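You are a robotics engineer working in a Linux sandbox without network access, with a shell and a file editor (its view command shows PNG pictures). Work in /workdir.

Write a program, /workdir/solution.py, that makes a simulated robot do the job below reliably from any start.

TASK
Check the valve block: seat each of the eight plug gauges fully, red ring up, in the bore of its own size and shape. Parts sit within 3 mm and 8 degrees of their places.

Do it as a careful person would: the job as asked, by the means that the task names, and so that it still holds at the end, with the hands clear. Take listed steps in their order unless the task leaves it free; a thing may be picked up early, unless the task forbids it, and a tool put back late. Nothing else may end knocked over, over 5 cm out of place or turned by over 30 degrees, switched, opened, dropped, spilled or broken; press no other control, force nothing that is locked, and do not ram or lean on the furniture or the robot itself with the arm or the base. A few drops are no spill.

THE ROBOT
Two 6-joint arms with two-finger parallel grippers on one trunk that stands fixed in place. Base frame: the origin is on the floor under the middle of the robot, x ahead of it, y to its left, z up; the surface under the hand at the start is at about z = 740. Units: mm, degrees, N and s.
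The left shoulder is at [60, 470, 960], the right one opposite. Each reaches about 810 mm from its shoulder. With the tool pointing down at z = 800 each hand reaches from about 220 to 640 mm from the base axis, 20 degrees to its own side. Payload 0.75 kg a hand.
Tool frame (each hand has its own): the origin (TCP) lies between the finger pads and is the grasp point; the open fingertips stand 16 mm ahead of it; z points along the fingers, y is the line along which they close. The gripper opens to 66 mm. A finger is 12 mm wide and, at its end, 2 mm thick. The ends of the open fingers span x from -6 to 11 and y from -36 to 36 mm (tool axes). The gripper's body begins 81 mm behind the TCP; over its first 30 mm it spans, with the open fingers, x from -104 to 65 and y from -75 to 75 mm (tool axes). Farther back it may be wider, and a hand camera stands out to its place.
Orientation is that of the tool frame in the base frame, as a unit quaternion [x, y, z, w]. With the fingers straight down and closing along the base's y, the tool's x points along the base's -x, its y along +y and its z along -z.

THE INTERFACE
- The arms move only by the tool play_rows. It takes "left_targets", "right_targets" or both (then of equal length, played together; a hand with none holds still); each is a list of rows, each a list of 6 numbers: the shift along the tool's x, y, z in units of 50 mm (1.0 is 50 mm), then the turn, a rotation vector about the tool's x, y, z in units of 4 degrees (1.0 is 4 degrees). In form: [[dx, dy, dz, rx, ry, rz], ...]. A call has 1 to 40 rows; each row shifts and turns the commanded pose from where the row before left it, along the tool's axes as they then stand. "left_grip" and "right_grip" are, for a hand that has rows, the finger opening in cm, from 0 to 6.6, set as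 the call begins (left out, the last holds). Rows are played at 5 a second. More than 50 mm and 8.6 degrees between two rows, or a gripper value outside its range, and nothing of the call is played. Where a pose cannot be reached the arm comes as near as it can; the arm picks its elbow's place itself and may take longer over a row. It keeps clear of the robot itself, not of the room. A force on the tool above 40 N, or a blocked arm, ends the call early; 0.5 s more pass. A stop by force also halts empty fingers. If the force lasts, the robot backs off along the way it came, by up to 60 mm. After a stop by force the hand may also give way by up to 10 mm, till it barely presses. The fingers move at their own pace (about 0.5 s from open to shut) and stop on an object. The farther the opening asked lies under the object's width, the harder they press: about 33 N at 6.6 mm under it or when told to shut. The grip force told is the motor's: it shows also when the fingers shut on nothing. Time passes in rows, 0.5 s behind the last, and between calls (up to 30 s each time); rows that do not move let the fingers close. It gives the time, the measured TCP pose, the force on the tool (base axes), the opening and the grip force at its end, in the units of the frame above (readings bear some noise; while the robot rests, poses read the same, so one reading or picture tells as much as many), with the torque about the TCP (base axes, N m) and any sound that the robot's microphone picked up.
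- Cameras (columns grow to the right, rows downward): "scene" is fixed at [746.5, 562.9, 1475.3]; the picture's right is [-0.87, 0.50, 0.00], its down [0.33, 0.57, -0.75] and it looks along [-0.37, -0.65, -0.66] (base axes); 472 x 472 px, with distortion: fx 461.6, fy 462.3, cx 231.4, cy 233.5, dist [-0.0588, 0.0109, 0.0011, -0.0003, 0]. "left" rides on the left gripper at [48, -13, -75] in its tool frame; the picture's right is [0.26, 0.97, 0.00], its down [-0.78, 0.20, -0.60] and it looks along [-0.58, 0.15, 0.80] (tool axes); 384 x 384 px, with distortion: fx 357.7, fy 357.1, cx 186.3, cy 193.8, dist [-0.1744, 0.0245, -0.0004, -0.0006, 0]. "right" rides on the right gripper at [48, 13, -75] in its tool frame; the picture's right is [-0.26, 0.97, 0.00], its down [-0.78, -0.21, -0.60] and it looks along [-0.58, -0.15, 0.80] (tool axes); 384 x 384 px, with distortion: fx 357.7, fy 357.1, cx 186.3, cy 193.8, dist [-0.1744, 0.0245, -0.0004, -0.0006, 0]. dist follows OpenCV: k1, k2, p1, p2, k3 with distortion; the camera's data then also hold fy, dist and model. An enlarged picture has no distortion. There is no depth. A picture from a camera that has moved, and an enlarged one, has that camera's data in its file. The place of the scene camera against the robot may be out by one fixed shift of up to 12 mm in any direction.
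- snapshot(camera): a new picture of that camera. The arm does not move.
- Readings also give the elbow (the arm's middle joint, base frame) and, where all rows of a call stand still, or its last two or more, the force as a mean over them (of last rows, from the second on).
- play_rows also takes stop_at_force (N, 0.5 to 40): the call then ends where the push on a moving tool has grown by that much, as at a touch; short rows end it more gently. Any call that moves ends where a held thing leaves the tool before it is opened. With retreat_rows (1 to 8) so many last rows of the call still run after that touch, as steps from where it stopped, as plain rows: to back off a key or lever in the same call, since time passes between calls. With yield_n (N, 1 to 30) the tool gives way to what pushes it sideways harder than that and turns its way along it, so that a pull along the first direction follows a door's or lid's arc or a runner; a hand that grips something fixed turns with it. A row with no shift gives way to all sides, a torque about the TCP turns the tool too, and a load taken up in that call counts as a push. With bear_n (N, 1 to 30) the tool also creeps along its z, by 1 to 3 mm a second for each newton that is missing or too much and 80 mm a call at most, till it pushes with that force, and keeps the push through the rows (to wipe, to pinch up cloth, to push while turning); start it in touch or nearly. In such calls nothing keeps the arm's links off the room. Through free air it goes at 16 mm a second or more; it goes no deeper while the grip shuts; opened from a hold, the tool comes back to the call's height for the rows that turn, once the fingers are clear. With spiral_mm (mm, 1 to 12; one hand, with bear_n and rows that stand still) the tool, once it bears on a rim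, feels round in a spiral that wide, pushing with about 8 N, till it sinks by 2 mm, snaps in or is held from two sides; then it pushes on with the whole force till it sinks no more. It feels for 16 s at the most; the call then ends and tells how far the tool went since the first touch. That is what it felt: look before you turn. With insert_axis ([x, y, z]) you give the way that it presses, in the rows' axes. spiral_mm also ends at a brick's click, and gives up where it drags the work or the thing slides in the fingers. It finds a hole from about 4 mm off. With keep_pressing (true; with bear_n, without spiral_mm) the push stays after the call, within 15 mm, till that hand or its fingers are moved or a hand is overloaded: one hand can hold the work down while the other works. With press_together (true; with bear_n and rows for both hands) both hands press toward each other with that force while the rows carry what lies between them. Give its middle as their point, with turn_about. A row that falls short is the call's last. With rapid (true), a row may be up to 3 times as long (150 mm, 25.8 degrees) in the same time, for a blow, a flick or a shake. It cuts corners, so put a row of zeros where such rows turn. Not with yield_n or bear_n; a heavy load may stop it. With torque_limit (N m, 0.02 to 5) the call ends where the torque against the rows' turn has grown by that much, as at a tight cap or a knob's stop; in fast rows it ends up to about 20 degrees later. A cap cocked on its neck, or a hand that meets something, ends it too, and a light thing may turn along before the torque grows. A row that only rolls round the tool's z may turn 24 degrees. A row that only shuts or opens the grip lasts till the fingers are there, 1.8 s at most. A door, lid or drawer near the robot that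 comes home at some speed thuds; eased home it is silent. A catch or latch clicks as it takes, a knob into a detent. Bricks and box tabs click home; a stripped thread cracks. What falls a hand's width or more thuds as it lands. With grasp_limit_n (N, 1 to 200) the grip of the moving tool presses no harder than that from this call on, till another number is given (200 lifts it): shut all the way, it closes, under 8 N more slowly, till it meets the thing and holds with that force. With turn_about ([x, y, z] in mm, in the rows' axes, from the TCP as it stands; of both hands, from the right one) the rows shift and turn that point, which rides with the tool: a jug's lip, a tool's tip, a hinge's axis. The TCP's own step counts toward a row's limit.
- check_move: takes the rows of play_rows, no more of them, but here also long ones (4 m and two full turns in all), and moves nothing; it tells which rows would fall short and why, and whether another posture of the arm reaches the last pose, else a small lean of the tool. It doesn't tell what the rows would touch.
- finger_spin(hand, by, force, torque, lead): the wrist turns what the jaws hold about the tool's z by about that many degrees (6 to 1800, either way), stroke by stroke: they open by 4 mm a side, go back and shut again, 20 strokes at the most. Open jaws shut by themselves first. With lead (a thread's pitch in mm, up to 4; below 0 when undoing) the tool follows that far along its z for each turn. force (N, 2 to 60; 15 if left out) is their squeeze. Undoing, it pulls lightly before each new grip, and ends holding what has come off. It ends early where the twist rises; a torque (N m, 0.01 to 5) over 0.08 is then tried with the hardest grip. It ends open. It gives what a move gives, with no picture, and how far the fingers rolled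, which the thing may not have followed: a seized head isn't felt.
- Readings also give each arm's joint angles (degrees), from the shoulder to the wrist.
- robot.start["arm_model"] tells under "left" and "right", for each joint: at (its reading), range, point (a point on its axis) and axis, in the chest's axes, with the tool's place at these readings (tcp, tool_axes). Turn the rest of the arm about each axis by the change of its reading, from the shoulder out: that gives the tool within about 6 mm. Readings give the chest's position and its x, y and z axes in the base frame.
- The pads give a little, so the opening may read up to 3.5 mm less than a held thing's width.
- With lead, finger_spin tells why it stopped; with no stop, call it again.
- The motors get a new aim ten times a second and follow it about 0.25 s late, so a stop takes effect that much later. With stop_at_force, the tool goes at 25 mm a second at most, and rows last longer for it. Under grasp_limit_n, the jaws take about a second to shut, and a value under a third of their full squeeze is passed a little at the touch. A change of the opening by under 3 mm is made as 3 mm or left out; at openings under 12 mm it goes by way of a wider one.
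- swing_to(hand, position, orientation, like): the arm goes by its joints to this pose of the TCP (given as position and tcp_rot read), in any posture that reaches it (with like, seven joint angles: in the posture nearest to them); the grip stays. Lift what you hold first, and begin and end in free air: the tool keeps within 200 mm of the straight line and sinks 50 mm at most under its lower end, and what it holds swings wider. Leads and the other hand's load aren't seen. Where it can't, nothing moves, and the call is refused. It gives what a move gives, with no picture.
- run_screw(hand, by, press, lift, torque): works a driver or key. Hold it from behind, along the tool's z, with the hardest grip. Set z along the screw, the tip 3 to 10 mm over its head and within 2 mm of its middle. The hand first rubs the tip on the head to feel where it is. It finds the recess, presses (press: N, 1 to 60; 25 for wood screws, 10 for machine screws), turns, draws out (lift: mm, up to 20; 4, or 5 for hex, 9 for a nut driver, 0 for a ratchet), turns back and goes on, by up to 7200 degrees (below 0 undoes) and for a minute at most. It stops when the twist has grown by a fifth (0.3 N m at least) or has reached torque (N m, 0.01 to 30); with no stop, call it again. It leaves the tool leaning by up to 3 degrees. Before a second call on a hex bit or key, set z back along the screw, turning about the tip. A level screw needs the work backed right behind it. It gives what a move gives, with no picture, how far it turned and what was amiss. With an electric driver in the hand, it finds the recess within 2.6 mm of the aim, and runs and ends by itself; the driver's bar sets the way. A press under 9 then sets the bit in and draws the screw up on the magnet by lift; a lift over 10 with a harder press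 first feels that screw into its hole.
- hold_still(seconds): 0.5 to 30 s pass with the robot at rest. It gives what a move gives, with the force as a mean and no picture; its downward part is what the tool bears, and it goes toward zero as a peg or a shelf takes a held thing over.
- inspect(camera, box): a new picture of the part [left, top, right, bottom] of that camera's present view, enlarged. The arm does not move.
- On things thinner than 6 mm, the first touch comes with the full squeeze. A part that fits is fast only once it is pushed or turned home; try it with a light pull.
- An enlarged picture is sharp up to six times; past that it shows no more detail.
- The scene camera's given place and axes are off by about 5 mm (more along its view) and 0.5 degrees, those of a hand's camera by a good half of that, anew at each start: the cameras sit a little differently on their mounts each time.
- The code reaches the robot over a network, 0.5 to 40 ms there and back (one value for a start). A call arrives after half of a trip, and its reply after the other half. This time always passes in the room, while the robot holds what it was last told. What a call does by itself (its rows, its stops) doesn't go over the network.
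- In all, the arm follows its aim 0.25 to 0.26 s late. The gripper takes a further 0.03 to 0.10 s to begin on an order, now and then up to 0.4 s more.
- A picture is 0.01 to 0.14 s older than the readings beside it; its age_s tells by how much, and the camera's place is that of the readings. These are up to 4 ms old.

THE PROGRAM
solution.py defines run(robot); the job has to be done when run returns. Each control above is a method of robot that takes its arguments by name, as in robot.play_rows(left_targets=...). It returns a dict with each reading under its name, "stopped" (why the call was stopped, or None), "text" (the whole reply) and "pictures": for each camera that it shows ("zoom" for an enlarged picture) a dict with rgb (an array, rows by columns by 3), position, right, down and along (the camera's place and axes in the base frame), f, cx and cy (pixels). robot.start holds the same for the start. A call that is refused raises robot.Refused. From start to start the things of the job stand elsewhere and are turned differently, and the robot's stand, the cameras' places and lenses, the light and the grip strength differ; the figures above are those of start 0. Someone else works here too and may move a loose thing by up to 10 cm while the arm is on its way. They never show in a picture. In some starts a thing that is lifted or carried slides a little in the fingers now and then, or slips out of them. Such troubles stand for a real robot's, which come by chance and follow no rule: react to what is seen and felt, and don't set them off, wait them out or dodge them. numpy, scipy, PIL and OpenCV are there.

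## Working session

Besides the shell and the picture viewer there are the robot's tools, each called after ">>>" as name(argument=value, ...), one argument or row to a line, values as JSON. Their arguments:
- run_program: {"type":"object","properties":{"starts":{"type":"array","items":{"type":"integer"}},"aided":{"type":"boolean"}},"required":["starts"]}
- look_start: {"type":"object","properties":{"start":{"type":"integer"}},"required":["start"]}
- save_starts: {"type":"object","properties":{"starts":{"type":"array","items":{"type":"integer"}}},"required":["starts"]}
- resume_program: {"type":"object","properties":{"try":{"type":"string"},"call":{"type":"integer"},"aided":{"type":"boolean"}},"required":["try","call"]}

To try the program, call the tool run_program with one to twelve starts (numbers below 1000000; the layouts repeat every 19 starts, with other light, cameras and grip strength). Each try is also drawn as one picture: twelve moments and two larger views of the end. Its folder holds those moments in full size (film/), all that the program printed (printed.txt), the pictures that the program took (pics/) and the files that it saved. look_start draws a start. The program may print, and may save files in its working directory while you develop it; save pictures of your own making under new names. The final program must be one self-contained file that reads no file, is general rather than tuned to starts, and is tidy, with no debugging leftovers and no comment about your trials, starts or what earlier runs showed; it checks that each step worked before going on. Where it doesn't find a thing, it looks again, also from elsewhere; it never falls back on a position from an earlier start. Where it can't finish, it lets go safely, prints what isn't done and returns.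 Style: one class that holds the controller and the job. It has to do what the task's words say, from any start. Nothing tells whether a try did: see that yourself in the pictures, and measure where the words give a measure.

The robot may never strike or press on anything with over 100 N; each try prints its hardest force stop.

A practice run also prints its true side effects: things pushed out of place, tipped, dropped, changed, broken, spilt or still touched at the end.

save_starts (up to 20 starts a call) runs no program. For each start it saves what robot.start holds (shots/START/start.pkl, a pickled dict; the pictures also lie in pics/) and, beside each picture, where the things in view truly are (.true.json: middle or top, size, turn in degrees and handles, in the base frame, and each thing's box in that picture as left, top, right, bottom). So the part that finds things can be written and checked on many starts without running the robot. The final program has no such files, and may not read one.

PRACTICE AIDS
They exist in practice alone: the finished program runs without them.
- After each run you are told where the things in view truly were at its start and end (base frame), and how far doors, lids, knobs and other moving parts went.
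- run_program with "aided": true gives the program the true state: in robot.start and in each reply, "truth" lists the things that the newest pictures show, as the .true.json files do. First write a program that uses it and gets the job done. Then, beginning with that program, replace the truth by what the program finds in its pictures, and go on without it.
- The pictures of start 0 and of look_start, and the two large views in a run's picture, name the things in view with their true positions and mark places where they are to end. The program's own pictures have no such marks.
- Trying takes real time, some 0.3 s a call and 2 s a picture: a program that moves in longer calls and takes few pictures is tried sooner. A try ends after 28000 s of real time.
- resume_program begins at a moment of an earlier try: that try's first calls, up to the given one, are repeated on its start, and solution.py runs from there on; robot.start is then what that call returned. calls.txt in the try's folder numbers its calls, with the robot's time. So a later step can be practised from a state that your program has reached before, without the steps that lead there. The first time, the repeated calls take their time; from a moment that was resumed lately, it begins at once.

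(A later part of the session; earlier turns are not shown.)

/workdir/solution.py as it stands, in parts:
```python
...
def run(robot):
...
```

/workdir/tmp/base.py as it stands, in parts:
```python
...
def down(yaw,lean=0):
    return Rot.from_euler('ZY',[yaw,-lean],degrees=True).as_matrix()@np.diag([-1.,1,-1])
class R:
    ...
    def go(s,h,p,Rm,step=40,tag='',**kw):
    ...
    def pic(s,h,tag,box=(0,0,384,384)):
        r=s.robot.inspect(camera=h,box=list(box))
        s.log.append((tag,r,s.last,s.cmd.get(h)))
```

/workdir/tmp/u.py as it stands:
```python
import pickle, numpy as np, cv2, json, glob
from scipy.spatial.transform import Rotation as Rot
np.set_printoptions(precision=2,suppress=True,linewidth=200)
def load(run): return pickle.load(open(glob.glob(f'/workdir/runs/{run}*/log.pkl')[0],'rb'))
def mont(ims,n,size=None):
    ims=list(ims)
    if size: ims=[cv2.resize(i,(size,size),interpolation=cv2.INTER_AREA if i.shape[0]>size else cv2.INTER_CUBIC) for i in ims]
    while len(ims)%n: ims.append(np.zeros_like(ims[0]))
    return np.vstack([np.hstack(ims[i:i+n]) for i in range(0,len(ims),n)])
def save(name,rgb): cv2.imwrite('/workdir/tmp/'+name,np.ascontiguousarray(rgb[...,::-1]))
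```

View /workdir/tmp/z.png

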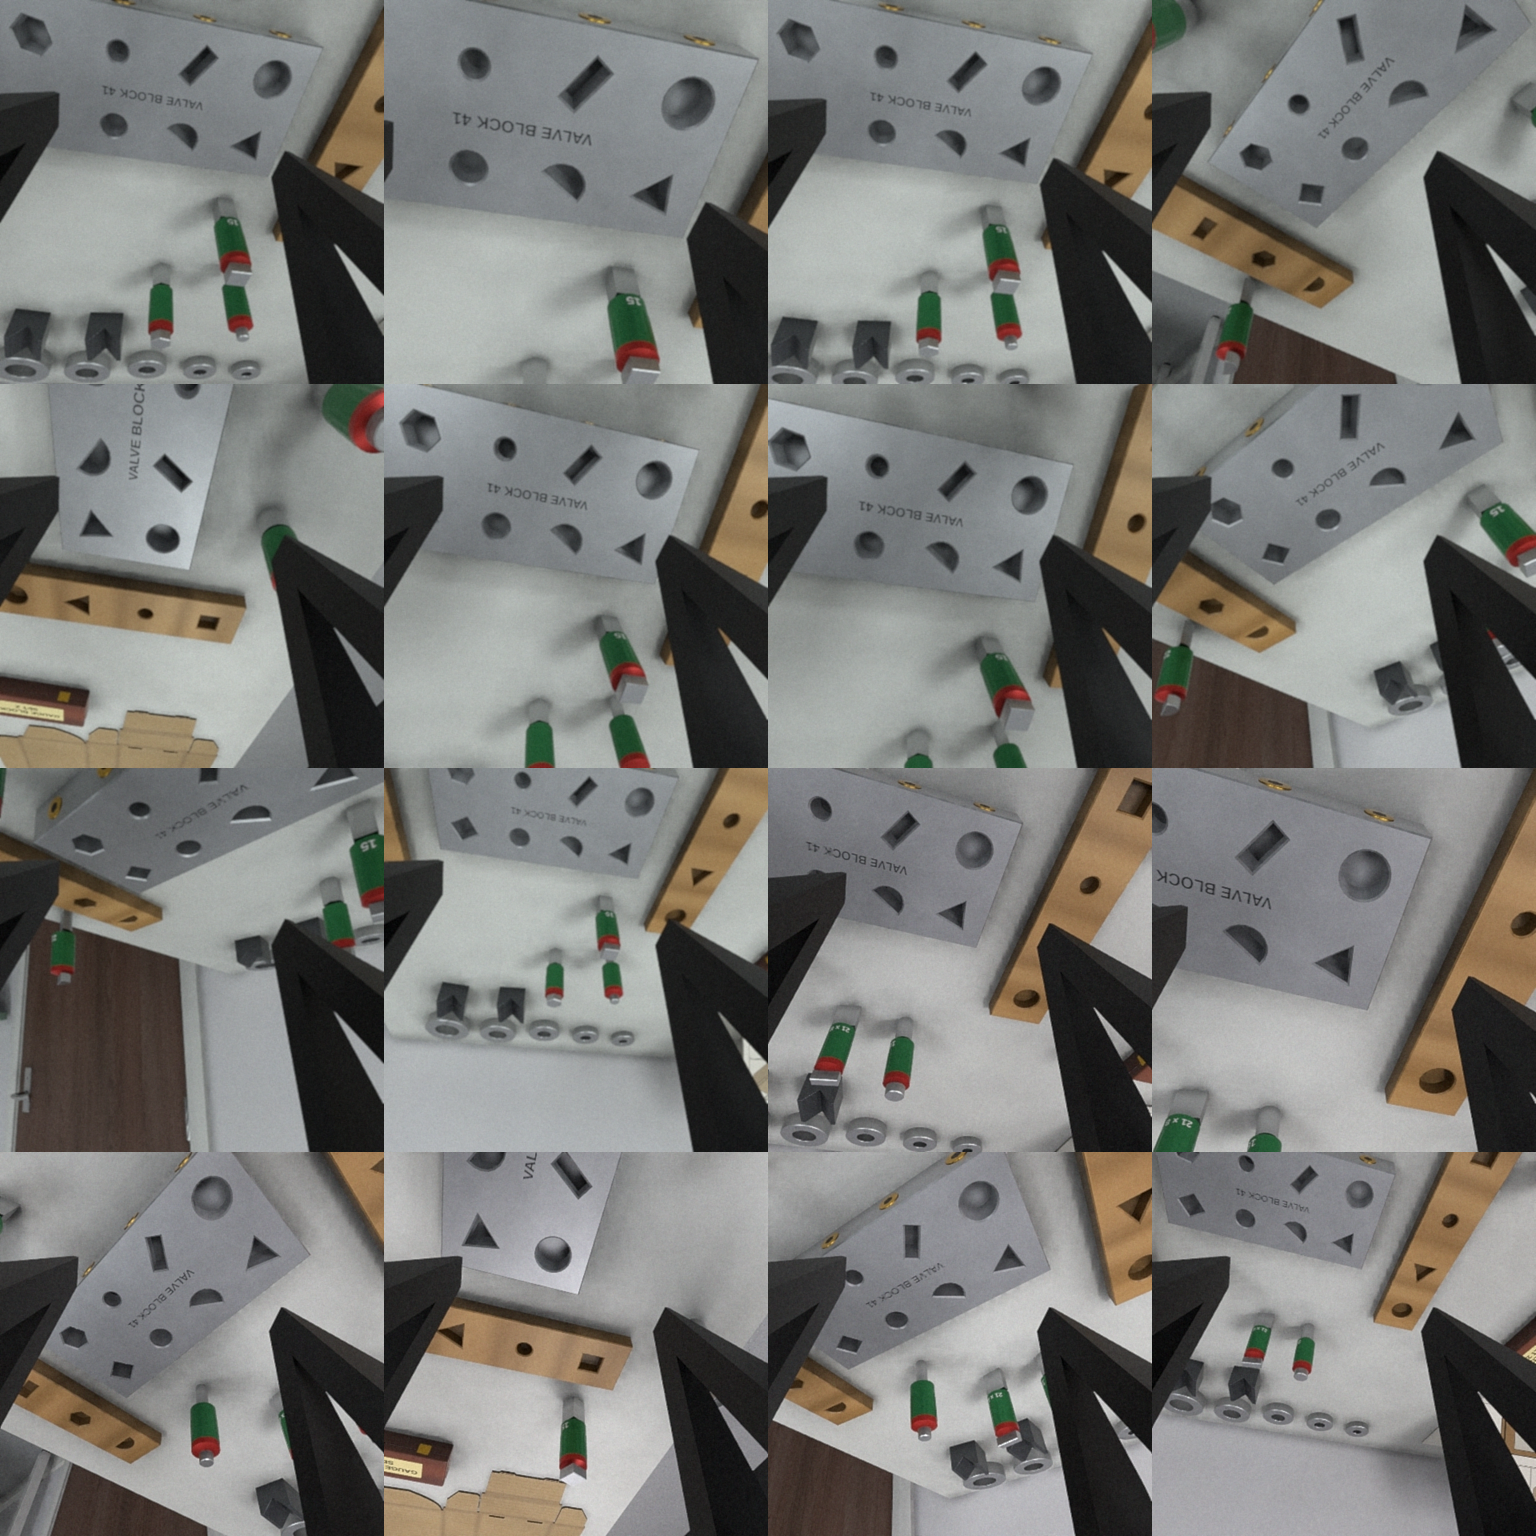

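```bash
cd /workdir/tmp; cat > v0.py <<'E'
import numpy as np, cv2
from scipy.spatial.transform import Rotation as Rot
def frame(R=np.eye(3),p=(0,0,0)):
    T=np.eye(4); T[:3,:3]=R; T[:3,3]=p; return T
def inv(T): return frame(T[:3,:3].T,-T[:3,:3].T@T[:3,3])
def app(T,P): return np.asarray(P,float)@T[:3,:3].T+T[:3,3]
def exp(v): return frame(Rot.from_rotvec(v[3:],degrees=True).as_matrix(),v[:3])
def log(T): return np.r_[T[:3,3],Rot.from_matrix(T[:3,:3]).as_rotvec(degrees=True)]
def rz(a): return Rot.from_euler('z',a,degrees=True).as_matrix()
def section(kind,g=0):
    def ngon(k,r):
        a=np.arange(k)*2*np.pi/k; return np.c_[np.cos(a),np.sin(a)]*r/np.cos(np.pi/k)
    if kind=='triangle': return ngon(3,17/3+g)
    if kind=='square': return ngon(4,7.5+g)
    if kind=='hexagon': return ngon(6,8.5+g)
    if kind=='flat': return np.array([[1,1],[-1,1],[-1,-1],[1,-1]])*[10.5+g,4+g]
    if kind=='half round':
        r=11+g; a=np.linspace(-1,1,17)*(np.pi/2+np.arcsin(g/r)); return np.c_[np.cos(a)*r-3,np.sin(a)*r]
    r={'small round':5.5,'medium round':8,'large round':10.5}[kind]+g
    a=np.arange(32)*np.pi/16; return np.c_[np.cos(a),np.sin(a)]*r
BORES={'triangle':(23,69,40),'half round':(23,23,145),'medium round':(23,-23,0),'square':(23,-69,-15),'large round':(-23,69,0),'flat':(-23,23,-35),'small round':(-23,-23,0),'hexagon':(-23,-69,20)}
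def ring(poly,z,step,margin=.8):
    P=[];D=[]
    for a,b in zip(poly,np.roll(poly,-1,0)):
        L=np.linalg.norm(b-a); n=max(1,int(L/step))
        ts=[.5] if n==1 else np.linspace(margin/L,1-margin/L,n)
        for t in ts: P.append([*(a+(b-a)*t),z]); D.append([*((b-a)/L),0])
    return np.array(P),np.array(D)
def block_edges():
    P=[];D=[];W=[]
    for k,(x,y,a) in BORES.items():
        p,d=ring(section(k,1.25),0,1.8); P.append(p@rz(a).T+[x,y,0]); D.append(d@rz(a).T); W+= [1]*len(p)
    p,d=ring(np.array([[1,1],[-1,1],[-1,-1],[1,-1]])*[45.6,91.6],0,4); P.append(p);D.append(d);W+=[.3]*len(p)
    return np.vstack(P),np.vstack(D),np.array(W)
BE=block_edges()
def prep(p):
    rgb=p['rgb'].astype(np.float32)
    return dict(rgb=p['rgb'],f=p['f'],c=np.array([p['cx'],p['cy']]),T=frame(np.array([p['right'],p['down'],p['along']]).T,p['position']),
      grey=cv2.GaussianBlur(rgb.mean(2),(0,0),.9),tint=cv2.GaussianBlur(rgb[...,0]-2*rgb[...,1]+rgb[...,2],(0,0),1))
def pix(v,C): return C[...,:2]/C[...,2:]*v['f']+v['c']
def samp(im,X): return cv2.remap(im,X[...,0].astype(np.float32),X[...,1].astype(np.float32),cv2.INTER_LINEAR,borderMode=cv2.BORDER_CONSTANT,borderValue=np.nan)
def normals(v,T,P,D):
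    C=app(T,P); uv=pix(v,C); t=pix(v,app(T,P+.1*D))-uv; t/=np.linalg.norm(t,axis=1)[:,None]
    return C,uv,np.c_[-t[:,1],t[:,0]]
def coarse(v,T,span=60):
    P,D,W=BE; best=(-1,T)
    g=cv2.GaussianBlur(v['grey'],(0,0),1.5); g=np.log(g+10)
    gx,gy=[cv2.Sobel(g,cv2.CV_32F,*d)/8 for d in((1,0),(0,1))]; m=np.hypot(gx,gy)+.01; gx/=m; gy/=m
    pad=400; gx,gy=[np.pad(a,pad) for a in(gx,gy)]
    s=np.arange(-span,span+1,3); 
    for rot in(-6,-3,0,3,6):
      for dz in(-12,0,12):
        T1=exp([0,0,dz,0,0,rot])@T
        C,uv,n=normals(v,T1,P[W==1],D[W==1]); ok=(np.abs(uv-192).max(1)<192+span)&(C[:,2]>20); uv=np.round(uv[ok]).astype(int)+pad; n=n[ok]
        if ok.sum()<10: continue
        iy=uv[:,1,None,None]+s[None,:,None]; ix=uv[:,0,None,None]+s[None,None,:]
        sc=(gx[iy,ix]*n[:,0,None,None]+gy[iy,ix]*n[:,1,None,None]).sum(0)
        j,i=np.unravel_index(sc.argmax(),sc.shape)
        if sc[j,i]>best[0]:
            z=C[ok].mean(0); best=(sc[j,i],exp([s[i]*z[2]/v['f'],s[j]*z[2]/v['f'],0,0,0,0])@T1)
    return best
def fitblock(v,T,reaches=(8,6,4,3,2,2)):
    P,D,W=BE
    for w in reaches:
        C,uv,n=normals(v,T,P,D)
        s=np.arange(-w-1,w+1.1,.5); prof=samp(v['grey'],uv[:,None]+n[:,None]*s[None,:,None])
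        ok=~np.isnan(prof).any(1)&(C[:,2]>20); prof[~ok]=0
        d=prof[:,2:]-prof[:,:-2]; ss=s[1:-1]
        d=np.where((W==1)[:,None],np.maximum(d,-.7*d),np.abs(d))
        pk=(d[:,1:-1]>=d[:,2:])&(d[:,1:-1]>d[:,:-2])&(d[:,1:-1]>1.5)
        sc=pk*np.sqrt(d[:,1:-1])*np.exp(-(ss[1:-1]/w)**2); k=sc.argmax(1)+1; ok&=sc.max(1)>0
        i=np.arange(len(k)); a,b,c=d[i,k-1],d[i,k],d[i,k+1]; off=ss[k]+.25*(a-c)/np.minimum(a-2*b+c,-1e-6)
        g=np.c_[n,-(n*C[:,:2]).sum(1)/C[:,2]]*v['f']/C[:,2:]; g=g@T[:3,:3]
        J=np.c_[g,np.cross(P,g)*np.pi/180][ok]; r=off[ok]; x=np.zeros(6)
        for _ in range(5):
            wt=W[ok]/(1+((r-J@x)/(w/4))**2); H=J.T@(J*wt[:,None])+np.diag([1e-2]*3+[1e-1]*3); x=np.linalg.solve(H,J.T@(wt*r))
        T=T@exp(x)
    return T,(np.abs(r-J@x)<.7).sum(),np.sqrt(np.diag(np.linalg.inv(H)))*.5
def draw(v,T,P,s=2,im=None,col=(255,255,0)):
    if im is None: im=cv2.resize(v['rgb'],None,fx=s,fy=s,interpolation=cv2.INTER_CUBIC)
    C=app(T,P)
    for u in pix(v,C[C[:,2]>5]):
        if np.abs(u).max()<2000: cv2.circle(im,tuple(np.round(((u+.5)*s-.5)*16).astype(int).tolist()),14,col,-1,shift=4)
    return im
E
cat > an1.py <<'E'
from u import *
from v0 import *
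import sys
out={}
for run,B in(('006_start15',(448,88,766)),('006_start12',(448,38,766))):
    L=load(run)[1:]; TB=frame(p=B); ims=[]; E=np.eye(4); rec=[]
    for i,(tag,r,last,cmd) in enumerate(L):
        v=prep(r['pictures']['zoom']); T0=inv(v['T']@E)@TB
        sc,T=coarse(v,T0,60 if i==0 else 30); T,n,sd=fitblock(v,T)
        W=TB@inv(T); tool=frame(Rot.from_quat(last['left_tcp_rot']).as_matrix(),last['left_position'])
        M=exp([0,0,0,0,0,0]); M=inv(tool)@v['T']
        if i==0: M0=M
        true=W@inv(M0); read=v['T']@inv(M0)
        print(i,tag,'%d %d'%(sc,n),'read',read[:3,3],'dp',true[:3,3]-read[:3,3],'drot',Rot.from_matrix(true[:3,:3]@read[:3,:3].T).as_rotvec(degrees=True),'sd',sd[[0,2,3,4]])
        if i==0: E=inv(v['T'])@W
        rec.append((tag,true,read,last,cmd))
        if i in(0,58,63,72,76,78): ims.append(draw(v,T,BE[0],1.5))
    out[run]=rec
    save('z%s.png'%run[-2:],mont(ims,3))
pickle.dump(out,open('poses.pkl','wb'))
E
python3 an1.py
```

```text
0 a 197 202 read [418.3   91.4  890.29] dp [ 4.41  6.4  -8.78] drot [ 2.71 -1.57 -3.87] sd [0.05 0.13 0.16 0.17]
1 b 171 191 read [418.31  91.3  890.29] dp [ 4.76  7.46 -8.96] drot [ 2.23 -1.44 -4.  ] sd [0.06 0.16 0.13 0.15]
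2 wide 211 179 read [418.42  91.2  890.3 ] dp [-1.28  7.77 -9.06] drot [ 2.17 -4.56 -4.03] sd [0.05 0.13 0.16 0.18]
3 ax0 174 189 read [420.09  89.6  889.75] dp [ 4.82  7.04 -9.06] drot [ 2.32 -1.45 -3.98] sd [0.06 0.16 0.13 0.15]
4 ax0 179 187 read [420.78  88.99 889.54] dp [ 4.8   7.21 -9.26] drot [ 2.28 -1.44 -3.93] sd [0.06 0.15 0.13 0.15]
5 ax0 177 200 read [420.79  88.88 889.55] dp [ 5.11  7.27 -9.14] drot [ 2.28 -1.32 -3.92] sd [0.06 0.14 0.13 0.14]
6 ax0 175 198 read [421.26  88.42 889.44] dp [ 4.88  6.97 -9.3 ] drot [ 2.32 -1.53 -3.97] sd [0.05 0.13 0.12 0.15]
7 ax0 184 185 read [422.91  88.03 889.58] dp [ 5.15  6.59 -9.33] drot [ 2.33 -1.33 -3.91] sd [0.05 0.12 0.12 0.15]
8 ax0 182 194 read [424.57  87.44 890.07] dp [ 5.42  7.15 -9.51] drot [ 2.2  -1.22 -3.94] sd [0.05 0.12 0.12 0.14]
9 ax0 180 191 read [429.01  87.93 889.65] dp [ 5.2   6.8  -9.36] drot [ 2.34 -1.22 -3.86] sd [0.05 0.13 0.12 0.15]
10 ax0 179 186 read [429.4   87.64 889.59] dp [ 5.29  7.13 -9.22] drot [ 2.25 -1.23 -3.88] sd [0.05 0.12 0.12 0.15]
11 ax0 181 193 read [429.64  87.18 889.55] dp [ 5.77  7.29 -9.3 ] drot [ 2.24 -1.09 -3.88] sd [0.04 0.11 0.11 0.15]
12 ax0 172 182 read [428.33  88.58 886.  ] dp [ 5.52  7.31 -9.34] drot [ 2.23 -1.15 -3.93] sd [0.06 0.16 0.14 0.15]
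13 ax0 170 184 read [427.46  89.65 883.7 ] dp [ 5.36  7.01 -9.23] drot [ 2.32 -1.15 -3.92] sd [0.06 0.16 0.14 0.15]
14 ax0 165 179 read [424.45  89.87 879.96] dp [ 5.17  7.47 -9.33] drot [ 2.16 -1.29 -4.02] sd [0.06 0.16 0.14 0.15]
15 ax0 168 200 read [422.89  90.25 879.93] dp [ 4.69  7.34 -9.48] drot [ 2.17 -1.43 -3.98] sd [0.06 0.15 0.13 0.14]
16 ax0 169 190 read [418.54  89.68 880.06] dp [ 4.62  7.4  -9.46] drot [ 2.28 -1.53 -4.04] sd [0.06 0.16 0.13 0.14]
17 ax0 166 186 read [414.41  89.61 879.14] dp [ 4.39  7.5  -9.73] drot [ 2.18 -1.76 -4.08] sd [0.06 0.16 0.13 0.14]
18 ax0 178 196 read [416.97  87.67 885.8 ] dp [ 4.67  7.41 -9.53] drot [ 2.19 -1.49 -4.01] sd [0.06 0.15 0.13 0.14]
19 ax1 175 194 read [417.18  87.77 886.01] dp [ 4.53  7.31 -9.62] drot [ 2.25 -1.6  -4.  ] sd [0.06 0.15 0.13 0.14]
20 ax1 174 200 read [418.23  88.77 885.93] dp [ 4.6   7.14 -9.35] drot [ 2.23 -1.58 -4.05] sd [0.06 0.16 0.13 0.15]
21 ax1 173 187 read [418.76  88.35 885.87] dp [ 4.74  7.28 -9.44] drot [ 2.33 -1.57 -3.99] sd [0.06 0.15 0.12 0.15]
22 ax1 172 185 read [418.9   89.28 885.26] dp [ 4.41  6.85 -9.71] drot [ 2.4  -1.65 -3.99] sd [0.06 0.16 0.13 0.15]
23 ax1 165 199 read [418.95  91.79 881.76] dp [ 4.73  7.46 -9.19] drot [ 2.08 -1.42 -4.09] sd [0.06 0.16 0.13 0.14]
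24 ax1 168 194 read [419.36  93.55 880.48] dp [ 4.76  7.31 -9.27] drot [ 2.25 -1.36 -4.05] sd [0.06 0.16 0.13 0.14]
25 ax1 168 196 read [419.24  98.13 880.46] dp [ 4.47  7.46 -9.54] drot [ 2.16 -1.49 -4.09] sd [0.06 0.15 0.13 0.14]
26 ax1 169 187 read [419.32  98.35 880.46] dp [ 4.8   7.63 -9.31] drot [ 2.11 -1.31 -4.09] sd [0.06 0.15 0.14 0.14]
27 ax1 165 192 read [419.31  98.21 881.96] dp [ 4.86  7.66 -9.29] drot [ 2.08 -1.42 -4.15] sd [0.06 0.15 0.14 0.15]
28 ax1 165 186 read [420.34  97.26 884.85] dp [ 5.19  7.19 -9.12] drot [ 2.23 -1.22 -4.02] sd [0.06 0.16 0.14 0.15]
29 ax1 168 186 read [421.07  95.56 887.54] dp [ 4.59  7.28 -9.43] drot [ 2.32 -1.57 -4.06] sd [0.06 0.17 0.14 0.16]
30 ax1 165 188 read [421.05  93.16 889.86] dp [ 5.1   7.32 -9.28] drot [ 2.2  -1.43 -4.  ] sd [0.07 0.18 0.15 0.16]
31 ax1 173 190 read [421.88  91.26 890.27] dp [ 4.7   7.5  -9.51] drot [ 2.22 -1.48 -3.99] sd [0.06 0.17 0.14 0.16]
32 ax1 186 194 read [422.11  86.5  889.88] dp [ 4.98  7.38 -9.11] drot [ 2.25 -1.3  -3.94] sd [0.05 0.12 0.12 0.14]
33 ax1 191 195 read [421.38  83.49 890.28] dp [ 5.09  6.95 -9.5 ] drot [ 2.27 -1.43 -3.9 ] sd [0.05 0.11 0.11 0.14]
34 ax1 176 196 read [418.73  86.   881.95] dp [ 4.94  7.31 -9.2 ] drot [ 2.14 -1.53 -3.99] sd [0.05 0.13 0.11 0.14]
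35 ax2 172 201 read [418.9   86.47 881.64] dp [ 4.84  7.44 -9.29] drot [ 2.13 -1.53 -4.01] sd [0.06 0.14 0.12 0.14]
36 ax2 174 184 read [418.96  86.56 881.62] dp [ 4.77  7.67 -9.17] drot [ 2.11 -1.46 -4.06] sd [0.06 0.15 0.12 0.15]
37 ax2 170 188 read [418.21  87.33 881.82] dp [ 4.61  7.5  -9.3 ] drot [ 2.21 -1.58 -4.03] sd [0.06 0.16 0.13 0.15]
38 ax2 170 201 read [417.87  87.78 882.06] dp [ 4.81  7.81 -9.03] drot [ 2.04 -1.43 -4.04] sd [0.06 0.15 0.12 0.15]
39 ax2 167 180 read [417.85  88.21 882.55] dp [ 4.65  7.13 -9.22] drot [ 2.26 -1.49 -3.98] sd [0.06 0.16 0.13 0.15]
40 ax2 167 193 read [416.98  89.12 883.32] dp [ 4.48  7.31 -9.16] drot [ 2.25 -1.54 -4.04] sd [0.06 0.17 0.13 0.15]
41 ax2 167 196 read [416.96  89.46 886.92] dp [ 4.67  7.21 -9.16] drot [ 2.16 -1.47 -4.03] sd [0.06 0.17 0.14 0.15]
42 ax2 167 199 read [417.53  88.65 887.38] dp [ 4.54  7.59 -9.52] drot [ 2.15 -1.57 -4.01] sd [0.06 0.17 0.13 0.15]
43 ax2 173 187 read [418.37  88.01 887.61] dp [ 4.5   7.08 -9.61] drot [ 2.31 -1.53 -3.99] sd [0.06 0.17 0.13 0.15]
44 ax2 174 195 read [419.03  87.12 887.51] dp [ 4.89  7.23 -9.16] drot [ 2.23 -1.42 -3.98] sd [0.06 0.14 0.12 0.14]
45 ax2 181 191 read [419.83  86.61 887.65] dp [ 4.99  7.19 -9.41] drot [ 2.17 -1.36 -3.97] sd [0.05 0.13 0.12 0.14]
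46 ax2 180 199 read [420.27  86.12 886.8 ] dp [ 4.96  7.18 -9.29] drot [ 2.27 -1.37 -3.96] sd [0.05 0.12 0.11 0.13]
47 ax2 176 184 read [419.84  86.67 884.89] dp [ 4.8   6.73 -9.35] drot [ 2.44 -1.47 -3.93] sd [0.05 0.13 0.12 0.14]
48 ax2 178 189 read [420.15  86.25 883.78] dp [ 4.9   7.32 -9.44] drot [ 2.17 -1.49 -4.  ] sd [0.05 0.12 0.11 0.14]
49 ax2 177 189 read [420.16  86.12 880.77] dp [ 5.18  7.37 -9.11] drot [ 2.17 -1.34 -4.01] sd [0.05 0.12 0.11 0.14]
50 ax2 172 193 read [418.06  89.19 881.29] dp [ 4.45  7.01 -9.56] drot [ 2.2  -1.54 -4.03] sd [0.06 0.16 0.13 0.14]
51 yaw1 207 199 read [418.36  88.63 881.05] dp [ 3.82  6.08 -9.03] drot [ 2.87 -1.83 -3.88] sd [0.05 0.12 0.14 0.16]
52 yaw2 198 164 read [417.6   88.11 881.48] dp [-1.13  6.51 -9.63] drot [ 2.66 -4.59 -3.97] sd [0.06 0.13 0.16 0.17]
53 yaw3 204 131 read [417.65  88.75 881.75] dp [ 2.74  9.77 -8.12] drot [ 1.09 -2.44 -3.83] sd [0.05 0.12 0.15 0.21]
54 yaw2 210 143 read [418.13  88.81 881.73] dp [ 1.99  9.45 -9.03] drot [ 1.49 -2.84 -4.01] sd [0.05 0.13 0.16 0.2 ]
55 yaw1 204 172 read [417.91  87.82 882.19] dp [-1.19  8.06 -9.69] drot [ 2.04 -4.6  -4.11] sd [0.05 0.12 0.15 0.17]
56 yaw0 205 206 read [417.63  88.59 882.27] dp [ 4.2   6.25 -9.29] drot [ 2.73 -1.67 -3.92] sd [0.05 0.12 0.14 0.16]
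57 yaw-30 213 174 read [418.51  88.47 882.19] dp [ 0.74  4.62 -9.42] drot [ 2.32 -4.71 -3.98] sd [0.06 0.12 0.12 0.18]
58 yaw-60 182 170 read [420.24  87.92 883.1 ] dp [ 6.16  4.21 -9.57] drot [ 1.1  -2.01 -4.13] sd [0.05 0.13 0.14 0.25]
59 yaw-90 161 171 read [420.49  88.79 883.38] dp [ 8.2  -0.88 -8.77] drot [ 2.14 -0.04 -4.07] sd [0.06 0.26 0.19 0.27]
60 yaw-45 207 151 read [419.43  89.02 883.47] dp [ 4.81  6.03 -9.6 ] drot [ 0.93 -2.67 -4.42] sd [0.06 0.14 0.13 0.22]
61 yaw0 210 191 read [419.54  88.05 883.55] dp [ 3.97  5.71 -9.22] drot [ 2.87 -1.84 -3.91] sd [0.05 0.12 0.14 0.17]
62 yaw45 167 174 read [419.51  87.21 883.78] dp [-0.28  7.88 -9.15] drot [ 2.53 -1.66 -4.  ] sd [0.07 0.2  0.15 0.22]
63 yaw90 129 159 read [420.42  86.46 883.91] dp [-4.62  6.69 -7.21] drot [ 1.66 -1.87 -4.16] sd [0.07 0.37 0.22 0.25]
64 yaw0 210 140 read [419.53  88.65 884.05] dp [ 2.25 10.85 -8.22] drot [ 0.71 -2.97 -3.9 ] sd [0.05 0.12 0.16 0.21]
65 lean1 210 179 read [420.69  89.29 880.27] dp [-1.26  7.33 -9.22] drot [ 2.37 -4.79 -4.02] sd [0.05 0.12 0.14 0.16]
66 lean2 211 194 read [419.56  90.61 880.5 ] dp [ 4.53  5.24 -8.95] drot [ 3.12 -1.65 -3.87] sd [0.05 0.12 0.14 0.16]
67 lean3 203 157 read [417.91  89.62 879.6 ] dp [ 0.02  6.01 -8.86] drot [ 2.92 -4.3  -3.99] sd [0.06 0.12 0.14 0.17]
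68 lean2 198 163 read [414.77  89.63 879.83] dp [ 0.9   5.07 -9.12] drot [ 3.31 -3.76 -3.89] sd [0.06 0.13 0.15 0.18]
69 lean1 205 184 read [416.24  89.36 885.26] dp [ 3.92  5.61 -9.26] drot [ 2.93 -2.02 -3.93] sd [0.05 0.13 0.15 0.16]
70 lean0 207 206 read [417.57  87.78 889.24] dp [ 4.33  6.19 -9.  ] drot [ 2.71 -1.71 -3.87] sd [0.05 0.12 0.15 0.17]
71 lean-15 204 217 read [443.12  88.62 890.21] dp [ 0.47  6.95 -9.71] drot [ 1.82 -2.22 -3.38] sd [0.04 0.13 0.15 0.26]
72 lean-30 177 202 read [447.29  88.4  888.57] dp [ -4.37   8.97 -16.42] drot [ 3.   -1.08 -3.02] sd [0.04 0.12 0.14 0.25]
73 lean0 216 150 read [404.86  88.44 873.1 ] dp [ 4.8   2.86 -5.97] drot [ 3.45 -2.84 -3.3 ] sd [0.07 0.1  0.13 0.15]
74 lean15 202 134 read [383.36  89.53 868.82] dp [ 6.61  0.91 -4.22] drot [ 4.11 -2.71 -2.96] sd [0.13 0.12 0.09 0.11]
75 lean30 160 113 read [361.9   89.77 865.24] dp [ 5.72  0.56 -3.46] drot [ 4.02 -4.28 -3.55] sd [0.18 0.13 0.08 0.1 ]
76 rlean0 181 205 read [401.83  89.65 881.03] dp [ 8.02  2.03 -7.84] drot [ 2.85 -2.32 -3.82] sd [0.08 0.14 0.11 0.16]
77 rlean15 154 123 read [392.61 105.65 870.64] dp [ 8.38 -2.62 -3.65] drot [ 4.   -1.96 -3.36] sd [0.11 0.15 0.1  0.15]
78 rlean30 129 144 read [378.88 120.53 869.74] dp [ 13.69  -0.34 -10.05] drot [ 1.53 -3.52 -6.7 ] sd [0.26 0.24 0.12 0.12]
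79 high 208 145 read [382.99  88.49 967.54] dp [ 5.66  5.9  -5.69] drot [ 2.58 -2.08 -3.18] sd [0.12 0.23 0.19 0.26]
0 a 156 149 read [419.7   90.99 888.5 ] dp [-2.65  2.95  0.34] drot [-1.51 -0.11  0.23] sd [0.08 0.22 0.28 0.27]
1 b 138 162 read [419.7   90.99 888.5 ] dp [-3.71  0.87 -2.28] drot [-0.53 -0.9   0.37] sd [0.08 0.2  0.21 0.18]
2 wide 159 157 read [419.74  90.86 888.52] dp [-2.65  1.66  0.79] drot [-0.86  0.02  0.31] sd [0.08 0.22 0.27 0.26]
3 ax0 137 176 read [421.13  89.62 888.56] dp [-3.58 -0.03 -2.35] drot [-0.41 -0.99  0.47] sd [0.07 0.18 0.18 0.17]
4 ax0 142 174 read [421.75  88.91 889.67] dp [-3.71  0.24 -2.48] drot [-0.52 -1.09  0.43] sd [0.07 0.19 0.19 0.17]
5 ax0 146 175 read [422.19  88.28 890.19] dp [-3.15 -0.38 -2.22] drot [-0.29 -0.87  0.49] sd [0.07 0.19 0.19 0.18]
6 ax0 149 170 read [422.89  87.6  890.3 ] dp [-3.14 -0.23 -2.  ] drot [-0.34 -0.83  0.51] sd [0.07 0.18 0.19 0.18]
7 ax0 154 177 read [423.46  87.11 890.78] dp [-3.2  -0.07 -2.27] drot [-0.42 -0.88  0.47] sd [0.06 0.17 0.19 0.18]
8 ax0 150 170 read [425.53  87.58 890.37] dp [-2.89 -0.18 -2.16] drot [-0.46 -0.81  0.46] sd [0.06 0.17 0.19 0.18]
9 ax0 143 167 read [430.29  87.92 890.55] dp [-3.15 -0.35 -2.3 ] drot [-0.34 -0.86  0.46] sd [0.06 0.17 0.18 0.18]
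10 ax0 148 170 read [430.62  87.67 890.11] dp [-3.13 -0.43 -2.28] drot [-0.32 -0.9   0.52] sd [0.06 0.17 0.18 0.18]
11 ax0 143 171 read [430.09  88.36 888.46] dp [-3.1  -0.76 -1.82] drot [-0.22 -0.86  0.49] sd [0.06 0.17 0.18 0.19]
12 ax0 132 174 read [428.39  89.83 884.97] dp [-3.05 -0.1  -1.76] drot [-0.43 -0.91  0.46] sd [0.07 0.17 0.18 0.17]
13 ax0 129 166 read [427.    91.19 881.85] dp [-2.89  0.02 -1.93] drot [-0.49 -0.82  0.45] sd [0.07 0.17 0.18 0.18]
14 ax0 125 155 read [424.37  91.43 879.71] dp [-3.11 -0.03 -2.11] drot [-0.46 -0.95  0.44] sd [0.08 0.19 0.2  0.18]
15 ax0 125 160 read [423.26  91.5  879.69] dp [-3.51 -0.27 -2.19] drot [-0.29 -1.07  0.45] sd [0.09 0.21 0.21 0.18]
16 ax0 124 159 read [418.16  90.36 879.89] dp [-3.5  -0.22 -2.44] drot [-0.41 -1.2   0.47] sd [0.08 0.19 0.2  0.17]
17 ax0 127 158 read [415.16  90.35 880.1 ] dp [-3.44  0.   -2.24] drot [-0.47 -0.99  0.4 ] sd [0.08 0.2  0.21 0.17]
18 ax0 134 164 read [416.83  88.19 885.84] dp [-3.66  0.03 -2.41] drot [-0.41 -1.05  0.43] sd [0.08 0.21 0.22 0.17]
19 ax1 132 153 read [417.34  88.56 886.15] dp [-3.21 -0.23 -2.29] drot [-0.35 -0.93  0.45] sd [0.08 0.22 0.23 0.18]
20 ax1 138 160 read [418.38  88.7  886.21] dp [-3.52 -0.24 -2.27] drot [-0.39 -0.98  0.48] sd [0.08 0.21 0.22 0.18]
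21 ax1 139 164 read [418.48  88.7  886.21] dp [-3.62 -0.21 -2.22] drot [-0.39 -1.01  0.46] sd [0.08 0.2  0.21 0.17]
22 ax1 134 159 read [418.55  89.36 885.  ] dp [-3.25 -0.35 -2.14] drot [-0.3 -0.9  0.5] sd [0.08 0.2  0.21 0.17]
23 ax1 124 157 read [418.59  91.84 882.18] dp [-3.32  0.25 -2.18] drot [-0.52 -1.    0.41] sd [0.08 0.19 0.2  0.17]
24 ax1 114 150 read [418.39  95.16 880.39] dp [-3.38  0.5  -1.91] drot [-0.7  -0.83  0.34] sd [0.11 0.31 0.24 0.23]
25 ax1 117 156 read [418.58  98.36 881.04] dp [-2.91  0.65 -1.46] drot [-0.83 -0.62  0.37] sd [0.11 0.33 0.26 0.22]
26 ax1 115 147 read [418.37  98.68 881.09] dp [-3.26  0.25 -1.92] drot [-0.57 -0.87  0.39] sd [0.11 0.3  0.24 0.22]
27 ax1 114 150 read [419.44  97.71 883.97] dp [-3.16  0.19 -1.86] drot [-0.61 -0.8   0.37] sd [0.11 0.3  0.24 0.22]
28 ax1 121 143 read [420.82  96.28 886.88] dp [-3.07  0.79 -1.99] drot [-0.7  -0.52  0.43] sd [0.11 0.33 0.27 0.24]
29 ax1 128 163 read [421.79  94.87 889.41] dp [-3.36 -0.3  -2.03] drot [-0.24 -0.89  0.55] sd [0.08 0.19 0.2  0.18]
30 ax1 133 158 read [422.48  93.42 890.77] dp [-3.3  -0.05 -2.03] drot [-0.53 -0.94  0.47] sd [0.08 0.18 0.19 0.18]
31 ax1 135 173 read [422.58  92.11 890.26] dp [-3.59  0.15 -2.37] drot [-0.47 -1.    0.46] sd [0.07 0.17 0.18 0.17]
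32 ax1 149 174 read [422.41  87.82 890.46] dp [-3.36 -0.34 -2.1 ] drot [-0.29 -0.94  0.48] sd [0.07 0.18 0.19 0.18]
33 ax1 158 184 read [422.11  83.2  891.16] dp [-3.37  0.26 -2.47] drot [-0.48 -0.93  0.47] sd [0.06 0.15 0.18 0.17]
34 ax1 140 168 read [419.38  86.14 883.03] dp [-3.27 -0.47 -2.22] drot [-0.28 -0.96  0.5 ] sd [0.08 0.21 0.21 0.17]
35 ax2 141 163 read [419.38  86.25 883.03] dp [-3.3  -0.29 -2.42] drot [-0.32 -0.95  0.49] sd [0.08 0.2  0.2  0.17]
36 ax2 136 162 read [419.17  86.67 883.18] dp [-3.34 -0.11 -2.36] drot [-0.42 -0.92  0.45] sd [0.08 0.2  0.2  0.17]
37 ax2 138 173 read [419.22  87.04 882.96] dp [-3.7  -0.06 -2.04] drot [-0.5  -0.96  0.44] sd [0.08 0.21 0.2  0.17]
38 ax2 139 167 read [418.92  87.46 883.12] dp [-3.82 -0.39 -2.18] drot [-0.36 -1.05  0.48] sd [0.08 0.21 0.21 0.17]
39 ax2 134 168 read [417.71  88.52 883.65] dp [-3.6  -0.21 -2.5 ] drot [-0.39 -1.06  0.4 ] sd [0.08 0.2  0.2  0.17]
40 ax2 129 167 read [417.54  88.87 885.41] dp [-3.67 -0.06 -2.4 ] drot [-0.4  -0.96  0.42] sd [0.08 0.21 0.21 0.17]
41 ax2 135 157 read [417.34  89.16 888.07] dp [-3.54 -0.92 -2.22] drot [-0.08 -0.97  0.53] sd [0.08 0.22 0.23 0.18]
42 ax2 133 168 read [417.66  88.93 888.32] dp [-3.5  -0.74 -2.19] drot [-0.13 -0.89  0.54] sd [0.08 0.22 0.22 0.18]
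43 ax2 137 174 read [418.29  88.31 888.42] dp [-3.61 -0.76 -2.23] drot [-0.17 -0.98  0.49] sd [0.08 0.21 0.21 0.18]
44 ax2 142 166 read [419.07  87.51 888.64] dp [-3.58  0.09 -2.41] drot [-0.58 -1.02  0.42] sd [0.08 0.21 0.2  0.17]
45 ax2 143 177 read [419.7   86.51 888.67] dp [-3.27  0.04 -2.24] drot [-0.38 -0.86  0.51] sd [0.07 0.19 0.2  0.17]
46 ax2 149 168 read [420.15  86.27 887.75] dp [-3.55 -0.27 -2.34] drot [-0.32 -0.98  0.48] sd [0.07 0.2  0.2  0.17]
47 ax2 147 171 read [420.22  86.59 886.37] dp [-3.48 -0.33 -2.07] drot [-0.42 -0.96  0.46] sd [0.07 0.19 0.19 0.17]
48 ax2 144 162 read [420.38  86.45 884.64] dp [-3.71 -0.21 -2.56] drot [-0.4  -0.99  0.47] sd [0.07 0.2  0.2  0.17]
49 ax2 143 165 read [420.18  86.06 881.93] dp [-3.12 -0.24 -2.17] drot [-0.25 -0.94  0.5 ] sd [0.07 0.19 0.19 0.17]
50 ax2 129 158 read [418.06  88.7  882.54] dp [-3.38  0.2  -2.26] drot [-0.48 -0.94  0.44] sd [0.08 0.2  0.2  0.17]
51 yaw1 152 153 read [418.78  88.05 885.84] dp [-2.55  1.27  0.69] drot [-1.1  -0.21  0.35] sd [0.09 0.24 0.28 0.27]
52 yaw2 152 141 read [418.9   88.17 886.09] dp [-2.74  1.05  0.69] drot [-1.19 -0.31  0.4 ] sd [0.09 0.23 0.29 0.28]
53 yaw3 152 140 read [419.11  87.94 886.03] dp [-4.87 -2.34 -1.03] drot [ 0.49 -1.49  0.47] sd [0.09 0.25 0.27 0.26]
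54 yaw2 151 175 read [419.22  87.81 885.97] dp [-3.68 -1.37 -1.15] drot [ 0.07 -0.98  0.49] sd [0.09 0.26 0.26 0.24]
55 yaw1 156 171 read [419.84  87.29 886.13] dp [-3.06 -1.27 -0.82] drot [ 0.02 -0.64  0.42] sd [0.09 0.27 0.26 0.25]
56 yaw0 151 156 read [418.99  88.11 886.27] dp [-2.23  1.03  0.35] drot [-1.   -0.09  0.34] sd [0.09 0.24 0.27 0.25]
57 yaw-30 176 213 read [420.01  87.69 886.26] dp [-1.63 -0.01 -1.06] drot [-0.04 -0.73  0.49] sd [0.07 0.18 0.16 0.2 ]
58 yaw-60 229 206 read [420.4   87.93 885.67] dp [-0.33  1.4  -1.  ] drot [-0.37 -0.69  0.41] sd [0.06 0.18 0.13 0.2 ]
59 yaw-90 228 234 read [419.13  89.17 885.94] dp [ 3.02  0.96 -1.38] drot [-0.31 -0.08  0.46] sd [0.05 0.18 0.13 0.22]
60 yaw-45 211 207 read [419.66  88.53 886.  ] dp [0.4  0.7  0.43] drot [-0.01  0.18  0.33] sd [0.06 0.18 0.13 0.22]
61 yaw0 150 157 read [419.39  88.67 885.77] dp [-2.19  1.51  0.27] drot [-1.42 -0.23  0.14] sd [0.09 0.22 0.26 0.25]
62 yaw45 130 157 read [419.56  88.58 886.24] dp [-2.73 -3.21 -1.15] drot [-0.23 -0.3   0.6 ] sd [0.1  0.31 0.25 0.31]
63 yaw90 105 140 read [421.22  87.24 885.86] dp [ 0.27 -2.38 -0.18] drot [-1.67  0.32  0.63] sd [0.12 0.65 0.45 0.41]
64 yaw0 153 160 read [419.81  88.34 885.45] dp [-1.46  0.28  1.04] drot [-0.74  0.34  0.59] sd [0.09 0.22 0.27 0.25]
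65 lean1 150 161 read [420.3   89.95 880.34] dp [-2.3   0.74  0.61] drot [-0.83  0.03  0.44] sd [0.08 0.23 0.26 0.24]
66 lean2 154 149 read [418.77  90.65 879.52] dp [-2.04  0.16  0.98] drot [-0.72  0.18  0.43] sd [0.08 0.2  0.24 0.23]
67 lean3 155 161 read [418.72  90.93 880.13] dp [-2.94 -0.04  0.07] drot [-0.72 -0.1   0.18] sd [0.09 0.22 0.23 0.23]
68 lean2 154 159 read [415.43  89.81 883.46] dp [-2.56 -0.04  0.46] drot [-0.58 -0.18  0.32] sd [0.1  0.25 0.27 0.23]
69 lean1 155 170 read [416.3   88.39 888.85] dp [-4.03 -0.53 -1.68] drot [-0.23 -0.99  0.41] sd [0.09 0.25 0.27 0.22]
70 lean0 158 163 read [418.02  87.76 890.21] dp [-2.1  -0.26  0.72] drot [-0.52  0.09  0.42] sd [0.09 0.24 0.25 0.25]
71 lean-15 148 163 read [442.41  88.02 891.32] dp [-4.77 -1.64 -0.84] drot [ 0.18 -1.91  0.76] sd [0.06 0.26 0.34 0.41]
72 lean-30 154 178 read [447.68  87.17 891.67] dp [-5.71 -2.18 -0.63] drot [ 0.16 -2.56  0.84] sd [0.06 0.26 0.33 0.42]
73 lean0 151 120 read [405.32  90.09 872.32] dp [-6.96 -0.6   0.16] drot [-0.53 -1.42  0.27] sd [0.12 0.19 0.21 0.18]
74 lean15 146 113 read [382.67  89.56 868.37] dp [-9.09 -1.12 -1.47] drot [-0.23 -1.41  0.02] sd [0.18 0.18 0.13 0.13]
75 lean30 145 129 read [361.84  88.73 864.5 ] dp [-8.54 -6.84 -2.13] drot [1.4  0.39 1.75] sd [0.23 0.16 0.1  0.11]
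76 rlean0 197 146 read [401.3   89.45 881.07] dp [-3.66 -0.92  3.14] drot [ 0.52 -0.77  0.6 ] sd [0.11 0.19 0.12 0.18]
77 rlean15 189 164 read [392.23 105.86 870.88] dp [-1.87  2.26  4.32] drot [-0.24  0.96  0.03] sd [0.14 0.2  0.11 0.15]
78 rlean30 195 162 read [379.1  120.16 870.98] dp [-8.23  0.72  4.48] drot [0.51 1.11 0.82] sd [0.2  0.19 0.1  0.12]
79 high 211 171 read [382.69  90.48 969.5 ] dp [-3.48 -2.55  1.04] drot [-0.44 -0.38  0.64] sd [0.14 0.27 0.18 0.26]
```

View /workdir/tmp/z15.png

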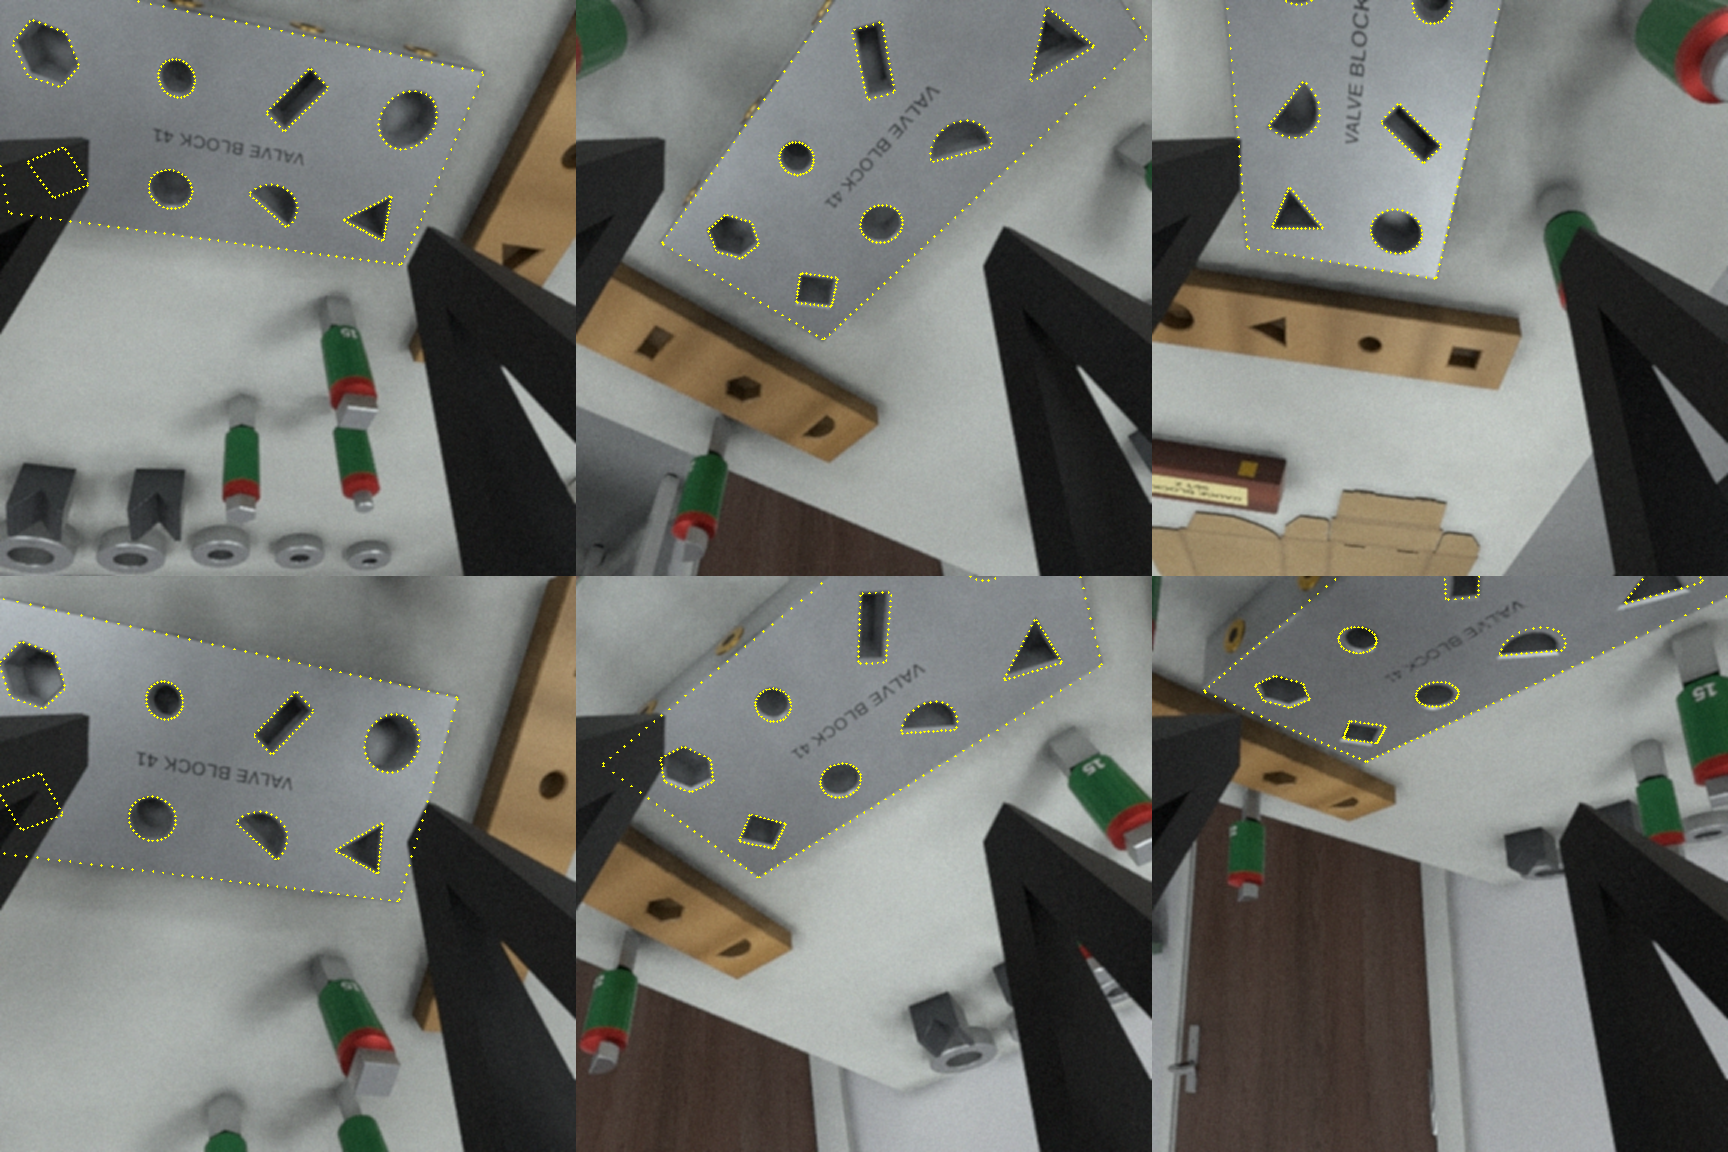

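```bash
cd /workdir; cat tmp/base.py > solution.py; cat >> solution.py <<'E'
def proj(p,X):
    d=np.array(X)-p['position']; z=d@p['along']
    x,y=(d@p['right'])/z,(d@p['down'])/z; r2=x*x+y*y; k=1+p['dist'][0]*r2+p['dist'][1]*r2*r2
    return p['cx']+p['f']*x*k, p['cy']+p['fy']*y*k, z
def run(robot):
    c=R(robot); sc=robot.start['pictures']['scene']
    def zoom(tag,X,half):
        u,v,z=proj(sc,X); h=half*sc['f']/z
        c.pic('scene',tag,[int(np.clip(q,0,472)) for q in (u-h,v-h,u+h,v+h)])
    p,Q=c.cmd['right']; c.go('right',p+[-30,-250,0],Q)
    h='left'
    P=np.array([500,200,930.])
    c.go(h,P,down(-30))
    for g in [6.6,5,3.5,2.3,1.2,0]:
        c.go(h,P,down(-30),left_grip=g); c.go(h,P,down(-30)); c.pic(h,'gap%.1f'%g)
    P=np.array([450,120,900.])
    for yaw in [-30,-75,-120,15,60]:
        c.go(h,P,down(yaw),left_grip=2.3); zoom('side%d'%yaw,P+[0,0,90],170); zoom('sidez%d'%yaw,P+[0,0,30],80)
    c.go(h,[480,230,900],down(-30),left_grip=6.6)
    for G,name in (([545,162],'square'),([625,190],'small')):
        az=np.degrees(np.arctan2(G[1]-470,G[0]-60))
        for lean in ([0,20,40] if name=='square' else [30,50]):
            Rm=down(az,lean); T=np.array([*G,805.])
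            c.go(h,T+[0,0,70]-Rm[:,2]*30,Rm)
            for back in (50,25):
                c.go(h,T+[0,0,20]-Rm[:,2]*back,Rm); c.pic(h,'%s l%d b%d'%(name,lean,back),(72,0,312,240))
            c.go(h,T+[0,0,70]-Rm[:,2]*30,Rm)
    pickle.dump(c.log,open('log.pkl','wb'))
E
```

```text
(no output)
```

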